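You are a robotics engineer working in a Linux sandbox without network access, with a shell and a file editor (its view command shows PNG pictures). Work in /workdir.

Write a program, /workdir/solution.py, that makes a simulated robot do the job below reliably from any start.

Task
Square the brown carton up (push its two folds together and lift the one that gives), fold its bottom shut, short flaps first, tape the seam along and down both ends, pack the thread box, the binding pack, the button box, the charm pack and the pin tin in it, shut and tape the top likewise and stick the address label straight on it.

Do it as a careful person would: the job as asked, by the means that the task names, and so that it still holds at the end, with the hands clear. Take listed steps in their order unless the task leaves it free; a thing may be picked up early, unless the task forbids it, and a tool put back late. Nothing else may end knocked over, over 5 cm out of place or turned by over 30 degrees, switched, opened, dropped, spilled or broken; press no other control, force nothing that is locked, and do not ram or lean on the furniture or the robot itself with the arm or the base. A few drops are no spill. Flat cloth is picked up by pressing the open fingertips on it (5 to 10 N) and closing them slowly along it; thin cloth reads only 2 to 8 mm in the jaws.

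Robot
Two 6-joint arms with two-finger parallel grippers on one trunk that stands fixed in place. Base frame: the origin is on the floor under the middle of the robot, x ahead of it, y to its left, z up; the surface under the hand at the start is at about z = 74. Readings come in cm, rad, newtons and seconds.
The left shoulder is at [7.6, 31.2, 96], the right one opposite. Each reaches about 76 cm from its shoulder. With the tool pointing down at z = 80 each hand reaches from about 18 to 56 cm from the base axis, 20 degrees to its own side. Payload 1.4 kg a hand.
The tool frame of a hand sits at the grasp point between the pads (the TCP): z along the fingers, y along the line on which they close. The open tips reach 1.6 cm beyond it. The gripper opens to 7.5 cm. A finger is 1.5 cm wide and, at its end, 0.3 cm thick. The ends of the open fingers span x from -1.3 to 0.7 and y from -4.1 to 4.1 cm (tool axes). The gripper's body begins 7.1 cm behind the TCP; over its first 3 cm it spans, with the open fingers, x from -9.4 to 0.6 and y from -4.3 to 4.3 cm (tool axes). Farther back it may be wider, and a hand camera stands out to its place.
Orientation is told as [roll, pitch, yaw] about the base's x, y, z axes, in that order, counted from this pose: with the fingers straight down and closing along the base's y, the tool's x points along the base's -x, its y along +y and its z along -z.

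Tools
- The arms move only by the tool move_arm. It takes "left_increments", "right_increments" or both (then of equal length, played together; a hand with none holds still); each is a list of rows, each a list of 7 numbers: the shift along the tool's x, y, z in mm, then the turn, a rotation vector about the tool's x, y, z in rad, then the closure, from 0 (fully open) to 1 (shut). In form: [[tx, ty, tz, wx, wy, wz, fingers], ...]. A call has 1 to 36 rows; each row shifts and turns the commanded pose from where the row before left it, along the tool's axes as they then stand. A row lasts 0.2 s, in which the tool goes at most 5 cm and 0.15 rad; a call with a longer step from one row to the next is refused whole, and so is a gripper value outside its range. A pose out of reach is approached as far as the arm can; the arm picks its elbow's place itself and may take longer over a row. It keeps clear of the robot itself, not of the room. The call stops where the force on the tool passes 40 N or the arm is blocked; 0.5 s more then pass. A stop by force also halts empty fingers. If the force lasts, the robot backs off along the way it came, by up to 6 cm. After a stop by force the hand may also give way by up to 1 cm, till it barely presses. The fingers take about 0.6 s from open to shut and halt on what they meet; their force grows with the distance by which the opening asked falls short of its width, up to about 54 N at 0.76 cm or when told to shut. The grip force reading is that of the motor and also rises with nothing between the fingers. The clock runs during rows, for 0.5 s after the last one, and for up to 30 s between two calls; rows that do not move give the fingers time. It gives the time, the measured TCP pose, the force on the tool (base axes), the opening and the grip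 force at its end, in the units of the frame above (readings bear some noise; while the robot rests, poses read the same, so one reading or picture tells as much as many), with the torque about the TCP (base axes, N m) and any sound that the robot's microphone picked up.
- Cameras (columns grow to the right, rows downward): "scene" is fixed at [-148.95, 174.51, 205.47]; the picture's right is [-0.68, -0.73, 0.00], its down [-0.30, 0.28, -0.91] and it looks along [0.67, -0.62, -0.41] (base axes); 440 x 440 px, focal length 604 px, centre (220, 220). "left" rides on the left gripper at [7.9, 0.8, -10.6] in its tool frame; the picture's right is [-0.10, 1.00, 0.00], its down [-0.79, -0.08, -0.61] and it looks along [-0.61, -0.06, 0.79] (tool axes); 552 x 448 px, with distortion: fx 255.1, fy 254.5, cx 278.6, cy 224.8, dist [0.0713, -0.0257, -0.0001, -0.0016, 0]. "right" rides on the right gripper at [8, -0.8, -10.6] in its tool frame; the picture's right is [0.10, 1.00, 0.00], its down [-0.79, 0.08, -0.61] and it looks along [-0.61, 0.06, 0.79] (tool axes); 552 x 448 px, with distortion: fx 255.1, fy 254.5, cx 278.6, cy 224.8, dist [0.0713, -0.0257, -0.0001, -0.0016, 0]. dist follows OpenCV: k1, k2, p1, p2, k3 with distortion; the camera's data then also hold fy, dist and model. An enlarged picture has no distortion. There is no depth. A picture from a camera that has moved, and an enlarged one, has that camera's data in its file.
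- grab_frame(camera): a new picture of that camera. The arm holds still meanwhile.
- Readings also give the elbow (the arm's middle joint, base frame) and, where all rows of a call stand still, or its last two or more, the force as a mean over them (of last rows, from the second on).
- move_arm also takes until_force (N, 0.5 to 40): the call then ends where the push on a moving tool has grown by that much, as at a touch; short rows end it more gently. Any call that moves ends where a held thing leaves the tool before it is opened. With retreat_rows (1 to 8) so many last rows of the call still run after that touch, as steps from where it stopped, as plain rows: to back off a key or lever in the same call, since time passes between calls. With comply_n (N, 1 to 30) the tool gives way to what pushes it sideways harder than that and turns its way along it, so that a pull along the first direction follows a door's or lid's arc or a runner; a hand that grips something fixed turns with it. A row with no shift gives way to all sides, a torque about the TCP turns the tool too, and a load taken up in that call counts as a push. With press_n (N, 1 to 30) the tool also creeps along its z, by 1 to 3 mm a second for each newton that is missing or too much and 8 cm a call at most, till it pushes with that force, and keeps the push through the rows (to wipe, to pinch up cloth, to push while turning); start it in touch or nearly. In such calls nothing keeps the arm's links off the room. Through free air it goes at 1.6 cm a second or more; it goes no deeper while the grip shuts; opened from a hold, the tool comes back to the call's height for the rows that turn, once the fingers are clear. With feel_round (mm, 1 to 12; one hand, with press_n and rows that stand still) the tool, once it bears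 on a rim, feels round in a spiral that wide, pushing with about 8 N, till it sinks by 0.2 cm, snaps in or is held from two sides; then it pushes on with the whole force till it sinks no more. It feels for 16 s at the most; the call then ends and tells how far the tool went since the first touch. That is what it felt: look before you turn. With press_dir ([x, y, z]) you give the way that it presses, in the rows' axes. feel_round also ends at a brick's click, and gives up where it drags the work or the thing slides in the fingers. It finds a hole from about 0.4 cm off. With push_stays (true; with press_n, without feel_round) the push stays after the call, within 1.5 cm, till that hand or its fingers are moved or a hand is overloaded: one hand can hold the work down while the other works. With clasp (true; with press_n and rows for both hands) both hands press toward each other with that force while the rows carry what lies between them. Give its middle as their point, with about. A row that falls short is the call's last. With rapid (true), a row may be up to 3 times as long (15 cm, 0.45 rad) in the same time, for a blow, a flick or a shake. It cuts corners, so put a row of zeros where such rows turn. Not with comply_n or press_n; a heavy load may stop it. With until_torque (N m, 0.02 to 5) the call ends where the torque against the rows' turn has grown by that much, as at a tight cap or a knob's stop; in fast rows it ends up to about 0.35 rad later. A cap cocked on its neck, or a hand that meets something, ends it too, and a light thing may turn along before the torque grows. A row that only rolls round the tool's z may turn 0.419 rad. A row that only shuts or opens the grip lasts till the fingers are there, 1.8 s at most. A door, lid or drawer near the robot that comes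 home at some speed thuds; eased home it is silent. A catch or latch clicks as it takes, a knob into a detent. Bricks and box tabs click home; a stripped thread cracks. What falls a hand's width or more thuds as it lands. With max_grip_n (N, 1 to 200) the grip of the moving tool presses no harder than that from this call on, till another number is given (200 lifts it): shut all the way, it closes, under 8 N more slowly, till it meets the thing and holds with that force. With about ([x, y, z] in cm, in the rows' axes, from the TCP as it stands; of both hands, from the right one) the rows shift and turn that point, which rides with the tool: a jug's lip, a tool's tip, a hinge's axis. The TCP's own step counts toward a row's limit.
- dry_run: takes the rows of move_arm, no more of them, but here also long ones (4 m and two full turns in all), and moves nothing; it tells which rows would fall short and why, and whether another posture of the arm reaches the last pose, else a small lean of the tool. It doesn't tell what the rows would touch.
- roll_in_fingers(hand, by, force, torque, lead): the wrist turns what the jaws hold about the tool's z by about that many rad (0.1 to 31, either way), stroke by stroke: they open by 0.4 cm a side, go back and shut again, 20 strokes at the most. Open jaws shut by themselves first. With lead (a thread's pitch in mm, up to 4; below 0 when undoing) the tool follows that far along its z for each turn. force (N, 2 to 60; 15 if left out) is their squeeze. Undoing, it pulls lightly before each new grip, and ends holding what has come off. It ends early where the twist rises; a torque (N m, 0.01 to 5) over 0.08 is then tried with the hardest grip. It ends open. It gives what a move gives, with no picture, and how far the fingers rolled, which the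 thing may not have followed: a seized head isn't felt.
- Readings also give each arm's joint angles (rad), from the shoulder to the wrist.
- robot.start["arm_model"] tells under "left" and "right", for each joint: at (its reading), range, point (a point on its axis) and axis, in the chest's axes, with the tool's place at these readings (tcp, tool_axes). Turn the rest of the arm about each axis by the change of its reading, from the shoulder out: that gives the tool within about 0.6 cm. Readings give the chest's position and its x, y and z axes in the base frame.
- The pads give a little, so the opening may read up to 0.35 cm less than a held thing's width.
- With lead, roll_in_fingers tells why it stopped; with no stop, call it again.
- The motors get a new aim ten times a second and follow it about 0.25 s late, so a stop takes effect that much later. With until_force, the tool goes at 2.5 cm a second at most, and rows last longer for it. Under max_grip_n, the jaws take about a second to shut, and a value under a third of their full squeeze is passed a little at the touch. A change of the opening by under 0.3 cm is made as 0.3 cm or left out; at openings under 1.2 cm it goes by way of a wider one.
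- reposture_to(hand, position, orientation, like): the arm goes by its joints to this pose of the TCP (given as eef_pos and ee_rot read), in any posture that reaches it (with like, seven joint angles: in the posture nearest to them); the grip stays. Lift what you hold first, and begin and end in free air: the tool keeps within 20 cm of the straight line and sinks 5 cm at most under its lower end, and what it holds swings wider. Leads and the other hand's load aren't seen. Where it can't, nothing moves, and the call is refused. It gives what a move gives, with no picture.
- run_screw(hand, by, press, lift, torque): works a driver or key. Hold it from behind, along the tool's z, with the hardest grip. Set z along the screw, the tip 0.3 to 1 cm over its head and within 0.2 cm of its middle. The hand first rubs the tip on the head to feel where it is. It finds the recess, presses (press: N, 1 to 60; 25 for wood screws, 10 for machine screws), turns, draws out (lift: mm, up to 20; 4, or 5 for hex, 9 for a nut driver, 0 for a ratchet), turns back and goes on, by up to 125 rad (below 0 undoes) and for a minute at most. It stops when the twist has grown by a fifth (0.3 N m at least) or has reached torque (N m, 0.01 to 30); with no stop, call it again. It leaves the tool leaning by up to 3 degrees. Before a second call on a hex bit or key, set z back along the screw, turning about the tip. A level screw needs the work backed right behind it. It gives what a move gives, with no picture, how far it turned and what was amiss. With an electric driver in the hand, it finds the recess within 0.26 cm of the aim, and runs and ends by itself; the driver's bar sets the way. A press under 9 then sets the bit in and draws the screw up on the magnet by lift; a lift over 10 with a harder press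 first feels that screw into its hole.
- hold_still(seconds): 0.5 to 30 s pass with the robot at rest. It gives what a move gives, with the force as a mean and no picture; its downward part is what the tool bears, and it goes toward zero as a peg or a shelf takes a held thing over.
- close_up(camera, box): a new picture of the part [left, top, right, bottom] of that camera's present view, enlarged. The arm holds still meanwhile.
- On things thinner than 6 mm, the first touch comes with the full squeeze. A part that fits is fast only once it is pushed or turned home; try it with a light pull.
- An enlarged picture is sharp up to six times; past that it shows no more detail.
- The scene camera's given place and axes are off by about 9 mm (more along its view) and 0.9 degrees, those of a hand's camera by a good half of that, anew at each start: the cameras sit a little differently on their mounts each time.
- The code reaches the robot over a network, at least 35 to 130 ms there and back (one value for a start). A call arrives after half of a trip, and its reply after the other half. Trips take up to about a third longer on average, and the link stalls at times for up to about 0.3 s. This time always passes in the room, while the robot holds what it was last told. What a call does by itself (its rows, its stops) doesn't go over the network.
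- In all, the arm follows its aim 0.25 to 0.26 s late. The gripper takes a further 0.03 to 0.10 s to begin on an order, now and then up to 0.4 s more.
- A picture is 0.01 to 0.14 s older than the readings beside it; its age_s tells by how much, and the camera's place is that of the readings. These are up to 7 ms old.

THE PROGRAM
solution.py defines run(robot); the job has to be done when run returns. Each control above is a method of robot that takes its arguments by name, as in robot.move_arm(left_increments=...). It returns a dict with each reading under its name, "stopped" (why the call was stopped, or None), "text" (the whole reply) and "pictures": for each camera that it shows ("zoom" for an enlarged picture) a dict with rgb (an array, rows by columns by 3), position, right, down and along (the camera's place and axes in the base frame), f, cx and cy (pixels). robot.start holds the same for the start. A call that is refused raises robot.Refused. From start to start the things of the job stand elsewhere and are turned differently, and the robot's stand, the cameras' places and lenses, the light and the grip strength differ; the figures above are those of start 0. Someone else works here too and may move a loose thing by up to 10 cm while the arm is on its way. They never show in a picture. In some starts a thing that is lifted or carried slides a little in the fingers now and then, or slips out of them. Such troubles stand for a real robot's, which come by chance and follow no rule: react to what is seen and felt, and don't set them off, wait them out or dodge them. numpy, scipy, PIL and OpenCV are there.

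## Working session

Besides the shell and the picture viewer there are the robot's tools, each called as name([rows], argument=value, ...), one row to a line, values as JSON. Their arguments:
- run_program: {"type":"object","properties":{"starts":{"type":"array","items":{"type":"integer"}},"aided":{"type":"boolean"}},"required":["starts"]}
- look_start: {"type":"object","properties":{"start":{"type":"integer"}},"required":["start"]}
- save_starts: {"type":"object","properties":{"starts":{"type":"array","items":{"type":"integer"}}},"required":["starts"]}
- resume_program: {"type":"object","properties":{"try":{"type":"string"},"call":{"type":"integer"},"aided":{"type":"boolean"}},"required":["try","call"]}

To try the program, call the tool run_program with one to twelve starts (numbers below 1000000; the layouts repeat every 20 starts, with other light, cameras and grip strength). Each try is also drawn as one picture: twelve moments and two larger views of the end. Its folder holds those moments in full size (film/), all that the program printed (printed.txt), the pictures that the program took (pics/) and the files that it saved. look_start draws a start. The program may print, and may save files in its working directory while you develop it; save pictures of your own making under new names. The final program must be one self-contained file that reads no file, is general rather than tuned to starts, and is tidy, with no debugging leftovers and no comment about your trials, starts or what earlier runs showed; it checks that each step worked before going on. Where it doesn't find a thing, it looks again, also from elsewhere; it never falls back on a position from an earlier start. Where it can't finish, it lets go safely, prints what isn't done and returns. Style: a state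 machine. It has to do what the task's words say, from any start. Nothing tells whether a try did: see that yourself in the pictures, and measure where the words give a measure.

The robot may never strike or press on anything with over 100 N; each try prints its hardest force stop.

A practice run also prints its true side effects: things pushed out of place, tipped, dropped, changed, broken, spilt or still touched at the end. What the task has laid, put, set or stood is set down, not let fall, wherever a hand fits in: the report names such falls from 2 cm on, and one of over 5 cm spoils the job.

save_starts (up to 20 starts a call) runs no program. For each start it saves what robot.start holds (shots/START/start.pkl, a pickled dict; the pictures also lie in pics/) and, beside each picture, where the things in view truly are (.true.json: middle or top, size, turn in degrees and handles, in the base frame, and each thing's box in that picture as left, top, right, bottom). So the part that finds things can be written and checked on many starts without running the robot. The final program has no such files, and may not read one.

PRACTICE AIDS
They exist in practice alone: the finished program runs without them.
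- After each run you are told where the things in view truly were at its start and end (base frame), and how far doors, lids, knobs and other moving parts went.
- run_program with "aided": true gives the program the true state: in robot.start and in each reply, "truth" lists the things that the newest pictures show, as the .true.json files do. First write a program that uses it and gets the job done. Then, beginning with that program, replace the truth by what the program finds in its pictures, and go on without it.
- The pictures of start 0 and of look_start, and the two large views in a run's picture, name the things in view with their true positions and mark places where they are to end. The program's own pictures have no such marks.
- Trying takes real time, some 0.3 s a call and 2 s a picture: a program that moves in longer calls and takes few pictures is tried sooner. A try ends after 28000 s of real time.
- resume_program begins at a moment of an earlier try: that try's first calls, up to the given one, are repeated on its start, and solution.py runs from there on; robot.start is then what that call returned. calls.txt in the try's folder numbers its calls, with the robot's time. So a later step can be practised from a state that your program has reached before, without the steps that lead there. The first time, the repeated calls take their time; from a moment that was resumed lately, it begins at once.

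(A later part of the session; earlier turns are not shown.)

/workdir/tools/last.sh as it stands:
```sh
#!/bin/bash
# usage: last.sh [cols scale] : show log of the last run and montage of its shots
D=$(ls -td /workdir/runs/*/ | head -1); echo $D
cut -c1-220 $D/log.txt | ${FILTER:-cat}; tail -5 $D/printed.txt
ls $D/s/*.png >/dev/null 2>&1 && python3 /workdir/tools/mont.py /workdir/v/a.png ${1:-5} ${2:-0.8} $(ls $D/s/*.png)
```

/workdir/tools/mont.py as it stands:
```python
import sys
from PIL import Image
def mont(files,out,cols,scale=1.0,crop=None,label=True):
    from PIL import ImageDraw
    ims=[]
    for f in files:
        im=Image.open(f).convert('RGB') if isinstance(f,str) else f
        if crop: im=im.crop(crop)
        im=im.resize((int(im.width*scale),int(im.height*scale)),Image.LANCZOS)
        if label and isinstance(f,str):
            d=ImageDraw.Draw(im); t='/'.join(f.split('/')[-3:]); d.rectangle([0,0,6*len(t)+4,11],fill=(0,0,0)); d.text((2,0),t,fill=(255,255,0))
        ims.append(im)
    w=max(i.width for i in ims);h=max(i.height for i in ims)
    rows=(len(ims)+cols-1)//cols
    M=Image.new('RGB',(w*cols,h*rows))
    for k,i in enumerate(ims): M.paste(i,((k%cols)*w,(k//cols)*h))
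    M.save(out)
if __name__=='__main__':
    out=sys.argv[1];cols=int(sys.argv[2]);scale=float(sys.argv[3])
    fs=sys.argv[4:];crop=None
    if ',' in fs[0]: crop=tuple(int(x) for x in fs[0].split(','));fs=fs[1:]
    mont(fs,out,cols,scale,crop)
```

run_program(starts=[16], aided=true)

```text
start 16: the program ran to its end; ended at 36 s after 41 calls; force stops 0; side effects: kit carton is still touched; kit carton right is still touched; kit carton back is still touched; picture: runs/008_start16/film.png
truly, at the start (base frame, cm): brown carton middle [39.5, -8.5, 74.2], turned -90.0 degrees; thread box middle [56.0, 25.0, 76.1], turned -90.0 degrees; brown carton inside top [35.0, -8.5, 82.3], turned -90.0 degrees; binding pack middle [47.0, 25.0, 75.6], turned -90.0 degrees; button box middle [38.0, 26.0, 75.9], turned -90.0 degrees; charm pack middle [53.0, 14.3, 75.8], turned -90.0 degrees; pin tin middle [41.0, 14.5, 75.7], turned -90.0 degrees; address label middle [59.9, -31.0, 81.5], turned -90.0 degrees; brown carton front bottom flap middle [30.4, -8.5, 74.2], turned to 0.0 degrees (shut 90.0, open 0.0); brown carton left bottom flap middle [30.8, -5.0, 74.8], turned to 0.0 degrees (shut 90.0, open 0.0); brown carton left wall middle [39.5, -5.0, 74.8], turned to 2.0 degrees (shut 90.0, open 0.0); brown carton back bottom flap middle [30.4, -24.5, 75.1], turned to 0.0 degrees (shut 90.0, open 0.0); order board middle [47.0, 20.5, 74.3], turned -90.0 degrees; brown carton back wall middle [39.5, -24.5, 75.1], turned to 178.0 degrees (shut 90.0, open 0.0); brown carton right bottom flap middle [30.8, -28.0, 74.5], turned to -0.0 degrees (shut 90.0, open 0.0); brown carton right wall middle [39.5, -28.0, 74.5], turned to 2.0 degrees (shut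 90.0, open 0.0)
truly, at the end (base frame, cm): brown carton middle [39.5, -8.4, 74.2], turned -90.0 degrees; thread box middle [56.0, 25.0, 76.1], turned -90.0 degrees; brown carton inside top [35.0, -8.4, 82.3], turned -90.0 degrees; binding pack middle [47.0, 25.0, 75.6], turned -90.0 degrees; button box middle [38.0, 26.0, 75.9], turned -90.0 degrees; charm pack middle [53.0, 14.3, 75.8], turned -90.0 degrees; pin tin middle [41.0, 14.5, 75.7], turned -90.0 degrees; address label middle [59.9, -31.0, 81.5], turned -90.0 degrees; brown carton right wall middle [39.3, -27.6, 76.7], turned to 18.7 degrees (shut 90.0, open 0.0); brown carton left wall middle [39.5, -4.5, 77.1], turned to 18.7 degrees (shut 90.0, open 0.0); brown carton right bottom flap middle [30.6, -27.5, 76.7], turned to -0.0 degrees (shut 90.0, open 0.0); brown carton back wall middle [39.3, -23.6, 79.7], turned to 161.3 degrees (shut 90.0, open 0.0); brown carton left bottom flap middle [30.7, -4.4, 77.1], turned to 0.0 degrees (shut 90.0, open 0.0); brown carton left top flap middle [48.2, -4.5, 77.1], turned to 0.0 degrees (shut 90.0, open 0.0); brown carton right top flap middle [48.1, -27.6, 76.7], turned to -0.0 degrees (shut 90.0, open 0.0); brown carton back bottom flap middle [30.2, -23.5, 79.7], turned to 0.0 degrees (shut 90.0, open 0.0)
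truly, parts that move: brown carton front bottom flap turns from 90 (shut) to 0 (open) degrees: 0 at the start, 0 to 0 on the way, 0 at the end; brown carton left bottom flap turns from 90 (shut) to 0 (open) degrees: 0 at the start, 0 to 0 on the way, 0 at the end; brown carton left wall turns from 90 (shut) to 0 (open) degrees: 2 at the start, 2 to 18.7 on the way, 18.7 at the end; brown carton back bottom flap turns from 90 (shut) to 0 (open) degrees: 0 at the start, 0 to 0 on the way, 0 at the end; brown carton back wall turns from 90 (shut) to 0 (open) degrees: 178 at the start, 161.3 to 178 on the way, 161.3 at the end; brown carton right bottom flap turns from 90 (shut) to 0 (open) degrees: -0 at the start, -0 to -0 on the way, -0 at the end; brown carton right wall turns from 90 (shut) to 0 (open) degrees: 2 at the start, 2 to 18.7 on the way, 18.7 at the end; brown carton right top flap turns from 90 (shut) to 0 (open) degrees: -0 at the start, -0 to -0 on the way, -0 at the end
```

```bash
cd /workdir; tools/last.sh
```

```text
/workdir/runs/008_start16/
cal [np.int64(7), np.int64(6)] [-0.   -1.63  3.  ] [array([-0.15, -0.91, -0.13, -1.86, -0.54, -4.71]), array([-0.8 , -0.45, -0.6 , -1.16, -3.06,  0.11])]
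[23 t=20.2] ready: carton [39.5, -8.5, 74.2] yaw -90.0 tilt 0; gun [44.9, -47.0, 76.9] yaw 0.0 tilt 0; bw=178 lbf=0 ltf=0 lw=2 rbf=0 rtf=0 rw=2
      l at [39.45  5.66 75.46] err [0.05 0.22 0.13] rot [-0.1  0.1  0. ] F [-2.   0.7  1.2] op 0.0
      r at [ 39.33 -37.27  76.11] err [-0.07  0.23  0.21] rot [ 0.1 -0.5  0. ] F [-0.4  0.3  0.7] op 0.0
[25 t=22.2] th2f3: carton [39.5, -8.3, 74.2] yaw -90.0 tilt 0; gun [44.9, -47.0, 76.9] yaw 0.0 tilt 0; bw=178 lbf=0 ltf=0 lw=2 rbf=0 rtf=0 rw=2
      l at [39.36  4.41 75.48] err [-0.04  0.08  0.15] rot [-0.4 -0.1 -0.1] F [-1.3  3.   1.4] op 0.0
      r at [ 39.3  -35.65  76.  ] err [-0.1   0.74  0.04] rot [ 2.2  0.1 -0. ] F [ 0.2 -2.4  0.8] op 0.0
[27 t=24.1] th2f8: carton [39.5, -8.3, 74.2] yaw -90.0 tilt 0; gun [44.9, -47.0, 76.9] yaw 0.0 tilt 0; bw=178 lbf=0 ltf=0 lw=2 rbf=0 rtf=0 rw=2
      l at [39.29  4.28 75.55] err [-0.11 -0.05  0.22] rot [-0.6  0.1 -0.1] F [-0.5  8.2  1.1] op 0.0
      r at [ 39.25 -35.5   75.97] err [-0.15  0.89  0.02] rot [ 2.4  0.3 -0.1] F [ 1.6 -7.9  0.2] op 0.0
[29 t=25.8] th3f12: carton [39.5, -8.3, 74.2] yaw -90.0 tilt 0; gun [44.9, -47.0, 76.9] yaw 0.0 tilt 0; bw=178 lbf=0 ltf=0 lw=2 rbf=0 rtf=0 rw=2
      l at [39.24  4.21 75.58] err [-0.16 -0.12  0.25] rot [-0.8  0.  -0.3] F [-2.4 12.4  2.2] op 0.0
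      r at [ 39.24 -35.37  76.08] err [-0.16  1.01 -0.16] rot [2.7 0.3 0. ] F [  0.1 -11.6  -0.6] op 0.0
[31 t=27.2] th4f12: carton [39.5, -8.3, 74.2] yaw -90.0 tilt 0; gun [44.9, -47.0, 76.9] yaw 0.0 tilt 0; bw=178 lbf=0 ltf=0 lw=2 rbf=0 rtf=0 rw=2
      l at [39.25  4.21 75.57] err [-0.15 -0.12  0.24] rot [-0.7  0.  -0.3] F [-1.5 11.9  2.3] op 0.0
      r at [ 39.18 -35.36  76.2 ] err [-0.22  1.   -0.32] rot [2.7 0.3 0. ] F [  1.6 -11.8  -1.3] op 0.0
[33 t=28.9] th5f16: carton [39.5, -8.3, 74.2] yaw -90.0 tilt 0; gun [44.9, -47.0, 76.9] yaw 0.0 tilt 0; bw=176 lbf=0 ltf=0 lw=3 rbf=0 rtf=0 rw=3
      l at [39.48  4.08 75.62] err [ 0.08 -0.25  0.29] rot [-1.  -0.1 -0.6] F [-2.1 14.9  1.4] op 0.0
      r at [ 39.37 -35.27  76.45] err [-0.03  1.07 -0.34] rot [ 2.9  0.3 -0. ] F [ -0.7 -14.6  -0.2] op 0.0
[35 t=30.6] th6f20: carton [39.5, -8.3, 74.2] yaw -90.0 tilt 0; gun [44.9, -47.0, 76.9] yaw 0.0 tilt 0; bw=174 lbf=0 ltf=0 lw=5 rbf=0 rtf=0 rw=5
      l at [39.4   3.98 75.69] err [ 0.   -0.35  0.35] rot [-1.3 -0.1 -0.5] F [-1.1 19.7  1.9] op 0.0
      r at [ 39.28 -35.09  76.99] err [-0.12  1.23 -0.08] rot [3.1 0.1 0. ] F [  2.2 -19.7   0.2] op 0.0
[37 t=32.0] th8f20: carton [39.5, -8.3, 74.2] yaw -90.0 tilt 0; gun [44.9, -47.0, 76.9] yaw 0.0 tilt 0; bw=172 lbf=0 ltf=0 lw=7 rbf=0 rtf=0 rw=7
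      l at [39.4   3.96 75.69] err [ 0.   -0.37  0.35] rot [-1.3 -0.1 -0.6] F [-0.8 18.4  1.7] op 0.0
      r at [ 39.19 -35.06  77.51] err [-0.21  1.18 -0.12] rot [3.2 0.1 0. ] F [  1.1 -18.6   0.1] op 0.0
[39 t=33.5] th12f20: carton [39.5, -8.4, 74.2] yaw -90.0 tilt 0; gun [44.9, -47.0, 76.9] yaw 0.0 tilt 0; bw=169 lbf=0 ltf=0 lw=11 rbf=0 rtf=0 rw=11
      l at [39.39  3.95 75.69] err [-0.01 -0.38  0.36] rot [-1.3 -0.2 -0.6] F [-1.  18.3  1.3] op 0.0
      r at [ 39.13 -34.92  78.5 ] err [-0.27  1.13 -0.22] rot [ 3.2  0.3 -0.1] F [  0.1 -18.8   1.1] op 0.0
[41 t=35.4] th20f15: carton [39.5, -8.4, 74.2] yaw -90.0 tilt 0; bbf=0 bw=161 lbf=0 ltf=0 lw=18 rbf=0 rtf=0 rw=18
      l at [39.52  4.01 75.65] err [ 0.12 -0.32  0.32] rot [-1.4 -0.6 -0.2] F [-0.7 13.1  0.6] op 0.0
      r at [ 39.01 -34.57  80.56] err [-0.39  0.86 -0.32] rot [2.5 0.5 0. ] F [  0.5 -14.    0.9] op 0.0
```

```bash
cd /workdir && ls -la . src exp tools runs && cat src/10_base.py src/20_arm.py
```

```text
.:
total 72
drwxr-xr-x 10 agent agent  4096 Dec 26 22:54 .
drwxr-xr-x 22 root  root   4096 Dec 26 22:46 ..
drwxr-xr-x  2 agent agent  4096 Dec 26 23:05 exp
drwxr-xr-x  2 agent agent  4096 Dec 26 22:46 pics
drwxr-xr-x 13 agent agent  4096 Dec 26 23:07 runs
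drwxr-xr-x 22 agent agent  4096 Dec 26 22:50 shots
-rw-r--r--  1 agent agent 27243 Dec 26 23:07 solution.py
drwxr-xr-x  2 agent agent  4096 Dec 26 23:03 src
drwxr-xr-x  3 agent agent  4096 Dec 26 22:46 start0
drwxr-xr-x  2 agent agent  4096 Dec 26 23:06 tools
drwxr-xr-x  2 agent agent  4096 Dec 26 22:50 v

exp:
total 52
drwxr-xr-x  2 agent agent 4096 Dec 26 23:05 .
drwxr-xr-x 10 agent agent 4096 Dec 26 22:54 ..
-rw-r--r--  1 agent agent  723 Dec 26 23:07 common.py
-rw-r--r--  1 agent agent 1824 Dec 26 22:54 core0.py
-rw-r--r--  1 agent agent 2155 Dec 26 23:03 dev.py
-rw-r--r--  1 agent agent 1061 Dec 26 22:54 e1.py
-rw-r--r--  1 agent agent 1422 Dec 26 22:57 e2.py
-rw-r--r--  1 agent agent 1431 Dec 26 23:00 e3.py
-rw-r--r--  1 agent agent  756 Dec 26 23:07 e4.py
-rw-r--r--  1 agent agent 1953 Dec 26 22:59 fitcal.py
-rw-r--r--  1 agent agent 2492 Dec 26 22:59 fitcal2.py
-rw-r--r--  1 agent agent 3264 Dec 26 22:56 grid0.py
-rw-r--r--  1 agent agent 1822 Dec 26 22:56 kin0.py

runs:
total 52
drwxr-xr-x 13 agent agent 4096 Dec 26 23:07 .
drwxr-xr-x 10 agent agent 4096 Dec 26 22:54 ..
drwxr-xr-x  4 agent agent 4096 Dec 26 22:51 002_start16
drwxr-xr-x  4 agent agent 4096 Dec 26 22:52 003_start1
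drwxr-xr-x  4 agent agent 4096 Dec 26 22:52 003_start12
drwxr-xr-x  4 agent agent 4096 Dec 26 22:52 003_start13
drwxr-xr-x  4 agent agent 4096 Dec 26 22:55 004_start16
drwxr-xr-x  4 agent agent 4096 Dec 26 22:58 005_start0
drwxr-xr-x  4 agent agent 4096 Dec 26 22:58 005_start16
drwxr-xr-x  4 agent agent 4096 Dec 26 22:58 005_start4
drwxr-xr-x  4 agent agent 4096 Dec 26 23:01 006_start12
drwxr-xr-x  5 agent agent 4096 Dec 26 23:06 007_start16
drwxr-xr-x  5 agent agent 4096 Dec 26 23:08 008_start16

src:
total 40
drwxr-xr-x  2 agent agent  4096 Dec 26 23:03 .
drwxr-xr-x 10 agent agent  4096 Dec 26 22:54 ..
-rw-r--r--  1 agent agent  2926 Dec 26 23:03 10_base.py
-rw-r--r--  1 agent agent  5606 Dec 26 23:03 20_arm.py
-rw-r--r--  1 agent agent 10481 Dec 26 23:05 30_view.py
-rw-r--r--  1 agent agent  4596 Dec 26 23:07 40_rig.py

tools:
total 28
drwxr-xr-x  2 agent agent 4096 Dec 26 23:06 .
drwxr-xr-x 10 agent agent 4096 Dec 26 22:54 ..
-rw-r--r--  1 agent agent  303 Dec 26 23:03 build.py
-rwxr-xr-x  1 agent agent  322 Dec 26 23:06 last.sh
-rw-r--r--  1 agent agent  265 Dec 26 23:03 lib.py
-rw-r--r--  1 agent agent  987 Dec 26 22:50 mont.py
-rw-r--r--  1 agent agent  762 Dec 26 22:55 ortho.py
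"""Squares up a flat carton, tapes its bottom, packs it, tapes its top and labels it.

Lengths are in cm, forces in N, angles in degrees where a name says so and else in rad.
Poses are 4 x 4 matrices in the base frame.
"""
import cv2
import numpy as np
from scipy import ndimage
from scipy.optimize import least_squares
from scipy.spatial.transform import Rotation

TABLE = 74.0                       # height of the mat
SQUARE = 2.54                      # side of a square of the mat's grid
X, Y, Z = np.eye(3)
DOWN = np.diag([-1.0, 1.0, -1.0])  # tool axes with the fingers straight down
JAW = 7.5                          # widest opening
TIP = 1.6                          # how far the fingertips reach beyond the TCP


class Trouble(Exception):
    """A step did not come out as it should."""


# ---------------------------------------------------------------- geometry

def unit(v):
    v = np.asarray(v, float)
    return v / np.linalg.norm(v, axis=-1, keepdims=True)


def turn(vector):
    """Rotation matrix of a rotation vector."""
    return cv2.Rodrigues(np.asarray(vector, float))[0]


def turn_vector(matrix):
    return Rotation.from_matrix(matrix).as_rotvec()


def about(axis, degrees):
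    return turn(np.asarray(axis, float) * np.radians(degrees))


def pose(position=(0, 0, 0), axes=np.eye(3)):
    matrix = np.eye(4)
    matrix[:3, :3] = axes
    matrix[:3, 3] = position
    return matrix


def inverse(matrix):
    return pose(-matrix[:3, :3].T @ matrix[:3, 3], matrix[:3, :3].T)


def apply(matrix, points):
    return np.asarray(points, float) @ matrix[:3, :3].T + matrix[:3, 3]


def shifted(matrix, offset):
    return pose(matrix[:3, 3] + offset, matrix[:3, :3])


def between(a, b, share):
    """The pose that lies the given share of the way from a to b."""
    rotation = a[:3, :3] @ turn(share * turn_vector(a[:3, :3].T @ b[:3, :3]))
    return pose(a[:3, 3] + share * (b[:3, 3] - a[:3, 3]), rotation)


def gap(a, b):
    """Distance and angle between two poses."""
    return (np.linalg.norm(a[:3, 3] - b[:3, 3]),
            np.linalg.norm(turn_vector(a[:3, :3].T @ b[:3, :3])))


def flat_pose(x, y, z, yaw):
    return pose((x, y, z), about(Z, yaw))


def heading(matrix):
    """Direction of a pose's x axis in degrees."""
    return np.degrees(np.arctan2(matrix[1, 0], matrix[0, 0]))


def wrap(value, period=360.0):
    return (value + period / 2) % period - period / 2


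def hand_axes(yaw=0.0, pitch=0.0, roll=0.0):
    """Fingers down, leant to the left by roll and forward by pitch, then turned by yaw."""
    return about(Z, yaw) @ about(Y, -pitch) @ about(X, roll) @ DOWN


def tool_at(point, axes, tool_point=(0, 0, 0)):
    """The tool pose that brings a point of the tool to a point of the room."""
    return pose(np.asarray(point, float) - axes @ np.asarray(tool_point, float), axes)


def nearest_rotation(matrix):
    u, _, vt = np.linalg.svd(matrix)
    return u @ vt


# ---------------------------------------------------------------- one arm

JOINTS = [0, 1, 3, 4, 5, 6]                                 # the readings that are real joints
STIFFNESS = np.array([80.0, 80.0, 80.0, 10.0, 10.0, 10.0])  # of the motors, N m / rad
FLEX = np.radians([0.0, 0.05, 0.1, 0.35, 0.5, 0.0])         # bending that no reading shows, per N m
LINK_MASS = np.array([0.3, 1.3, 0.9, 0.4, 0.4, 0.65])
UPPER_ARM, FOREARM, FOREARM_KINK, WRIST = 26.4, 25.22, 0.2402, 7.39
WRIST_TO_TCP = np.array([4.4, 0.0, 16.66])


class Arm:
    """Kinematics of one arm, with the errors of its joint readings and of its camera's mount."""

    def __init__(self, name, start):
        model = start["arm_model"][name]
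        chest = np.array(start["chest position"], float)
        self.name = name
        self.side = 1 if name == "left" else -1
        self.home_angles = np.array(model["at"])[JOINTS]
        self.limits = np.array(model["range"])[JOINTS]
        self.points = np.array(model["point"])[JOINTS] + chest
        self.axes = unit(np.array(model["axis"])[JOINTS])
        self.home = pose(np.array(model["tcp"]) + chest, nearest_rotation(np.array(model["tool_axes"]).T))
        self.base = np.array([*self.points[0, :2], self.points[1, 2]])
        self.offsets = np.zeros(6)
        self.mount = np.zeros(6)
        self.load = None               # weight (N) and centre (tool frame) of what the hand carries
        self.take(start)
        self.command = self.read
        self.goal = self.now()
        self.closure = float(np.clip(1 - self.opening / JAW, 0, 1))

    def take(self, reply):
        name = self.name
        self.angles = np.array(reply[name + "_joint angles"])[JOINTS]
        axes = Rotation.from_euler("xyz", reply[name + "_ee_rot"]).as_matrix() @ DOWN
        self.read = pose(reply[name + "_eef_pos"], axes)
        self.opening = reply[name + "_opening"]
        self.force = np.array(reply.get(name + "_mean force", reply[name + "_wrist_force"]))

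    def chain(self, angles):
        """Tool pose, and a point and the direction of each joint's axis."""
        moved = np.eye(4)
        points, axes = [], []
        for point, axis, change in zip(self.points, self.axes, angles - self.home_angles):
            points.append(apply(moved, point))
            axes.append(moved[:3, :3] @ axis)
            rotation = turn(axis * change)
            moved = moved @ pose(point - rotation @ point, rotation)
        return moved @ self.home, np.array(points), np.array(axes)

    def solve(self, tool):
        """Joint angles for a tool pose, and their least distance from a limit (below 0: out of reach)."""
        wrist = apply(tool, -WRIST_TO_TCP) - self.base
        azimuth = np.arctan2(wrist[1], wrist[0])
        axes = turn(-azimuth * Z) @ tool[:3, :3]
        lean = np.arcsin(np.clip(axes[1, 2], -1, 1))
        dip = wrap(np.arctan2(axes[0, 2], axes[2, 2]) - 2.4, 2 * np.pi) + 2.4
        out = np.hypot(wrist[0], wrist[1]) - 2.0 - WRIST * np.sin(dip)
        up = wrist[2] - WRIST * np.cos(dip)
        cosine = (out ** 2 + up ** 2 - UPPER_ARM ** 2 - FOREARM ** 2) / (2 * UPPER_ARM * FOREARM)
        bend = np.arccos(np.clip(cosine, -1, 1))
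        shoulder = np.arctan2(out, up) - np.arctan2(FOREARM * np.sin(bend), UPPER_ARM + FOREARM * np.cos(bend))
        elbow = bend + FOREARM_KINK
        rest = (turn((dip - np.pi) * Y) @ turn(lean * X) @ DOWN).T @ axes
        angles = np.array([-self.side * azimuth, shoulder, elbow, dip - shoulder - elbow,
                           np.pi / 2 + self.side * lean, -self.side * np.arctan2(rest[1, 0], rest[0, 0])])
        room = min(np.min(angles - self.limits[:, 0]), np.min(self.limits[:, 1] - angles), 1 - cosine)
        return angles, room

    @staticmethod
    def torques(points, axes, at, force):
        return np.einsum("ij,ij->i", axes, np.cross(at - points, force)) / 100

    def load_torques(self, tool, points, axes):
        if self.load is None:
            return np.zeros(6)
        weight, centre = self.load
        return self.torques(points, axes, apply(tool, centre), -weight * Z)

    def sag(self, tool, points, axes):
        """How far each joint bends under the arm's own weight and its load."""
        centres = [points[0], points[1:3].mean(0), points[2:4].mean(0), points[4], points[5],
                   apply(tool, (-4, 0, -8))]
        total = self.load_torques(tool, points, axes)
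        for link, (mass, centre) in enumerate(zip(LINK_MASS, centres)):
            total[:link + 1] += self.torques(points, axes, centre, -9.81 * mass * Z)[:link + 1]
        return FLEX * total

    def changed(self, tool, angles, change):
        """The tool pose after a small change of the joint angles."""
        return self.chain(angles + change)[0] @ inverse(self.chain(angles)[0]) @ tool

    def now(self):
        """Where the tool truly is."""
        return self.changed(self.read, self.angles, self.offsets + self.sag(*self.chain(self.angles)))

    def aim(self, tool, push=None):
        """The command under which the tool rests at a pose while it pushes with (force, tool point)."""
        angles, _ = self.solve(tool)
        reached, points, axes = self.chain(angles)
        torques = -self.load_torques(reached, points, axes)
        change = -self.offsets - self.sag(reached, points, axes)
        if push is not None:
            pushing = self.torques(points, axes, apply(reached, push[1]), push[0])
            torques = torques + pushing
            change = change + FLEX * pushing
        return self.changed(tool, angles, change + torques / STIFFNESS)
```

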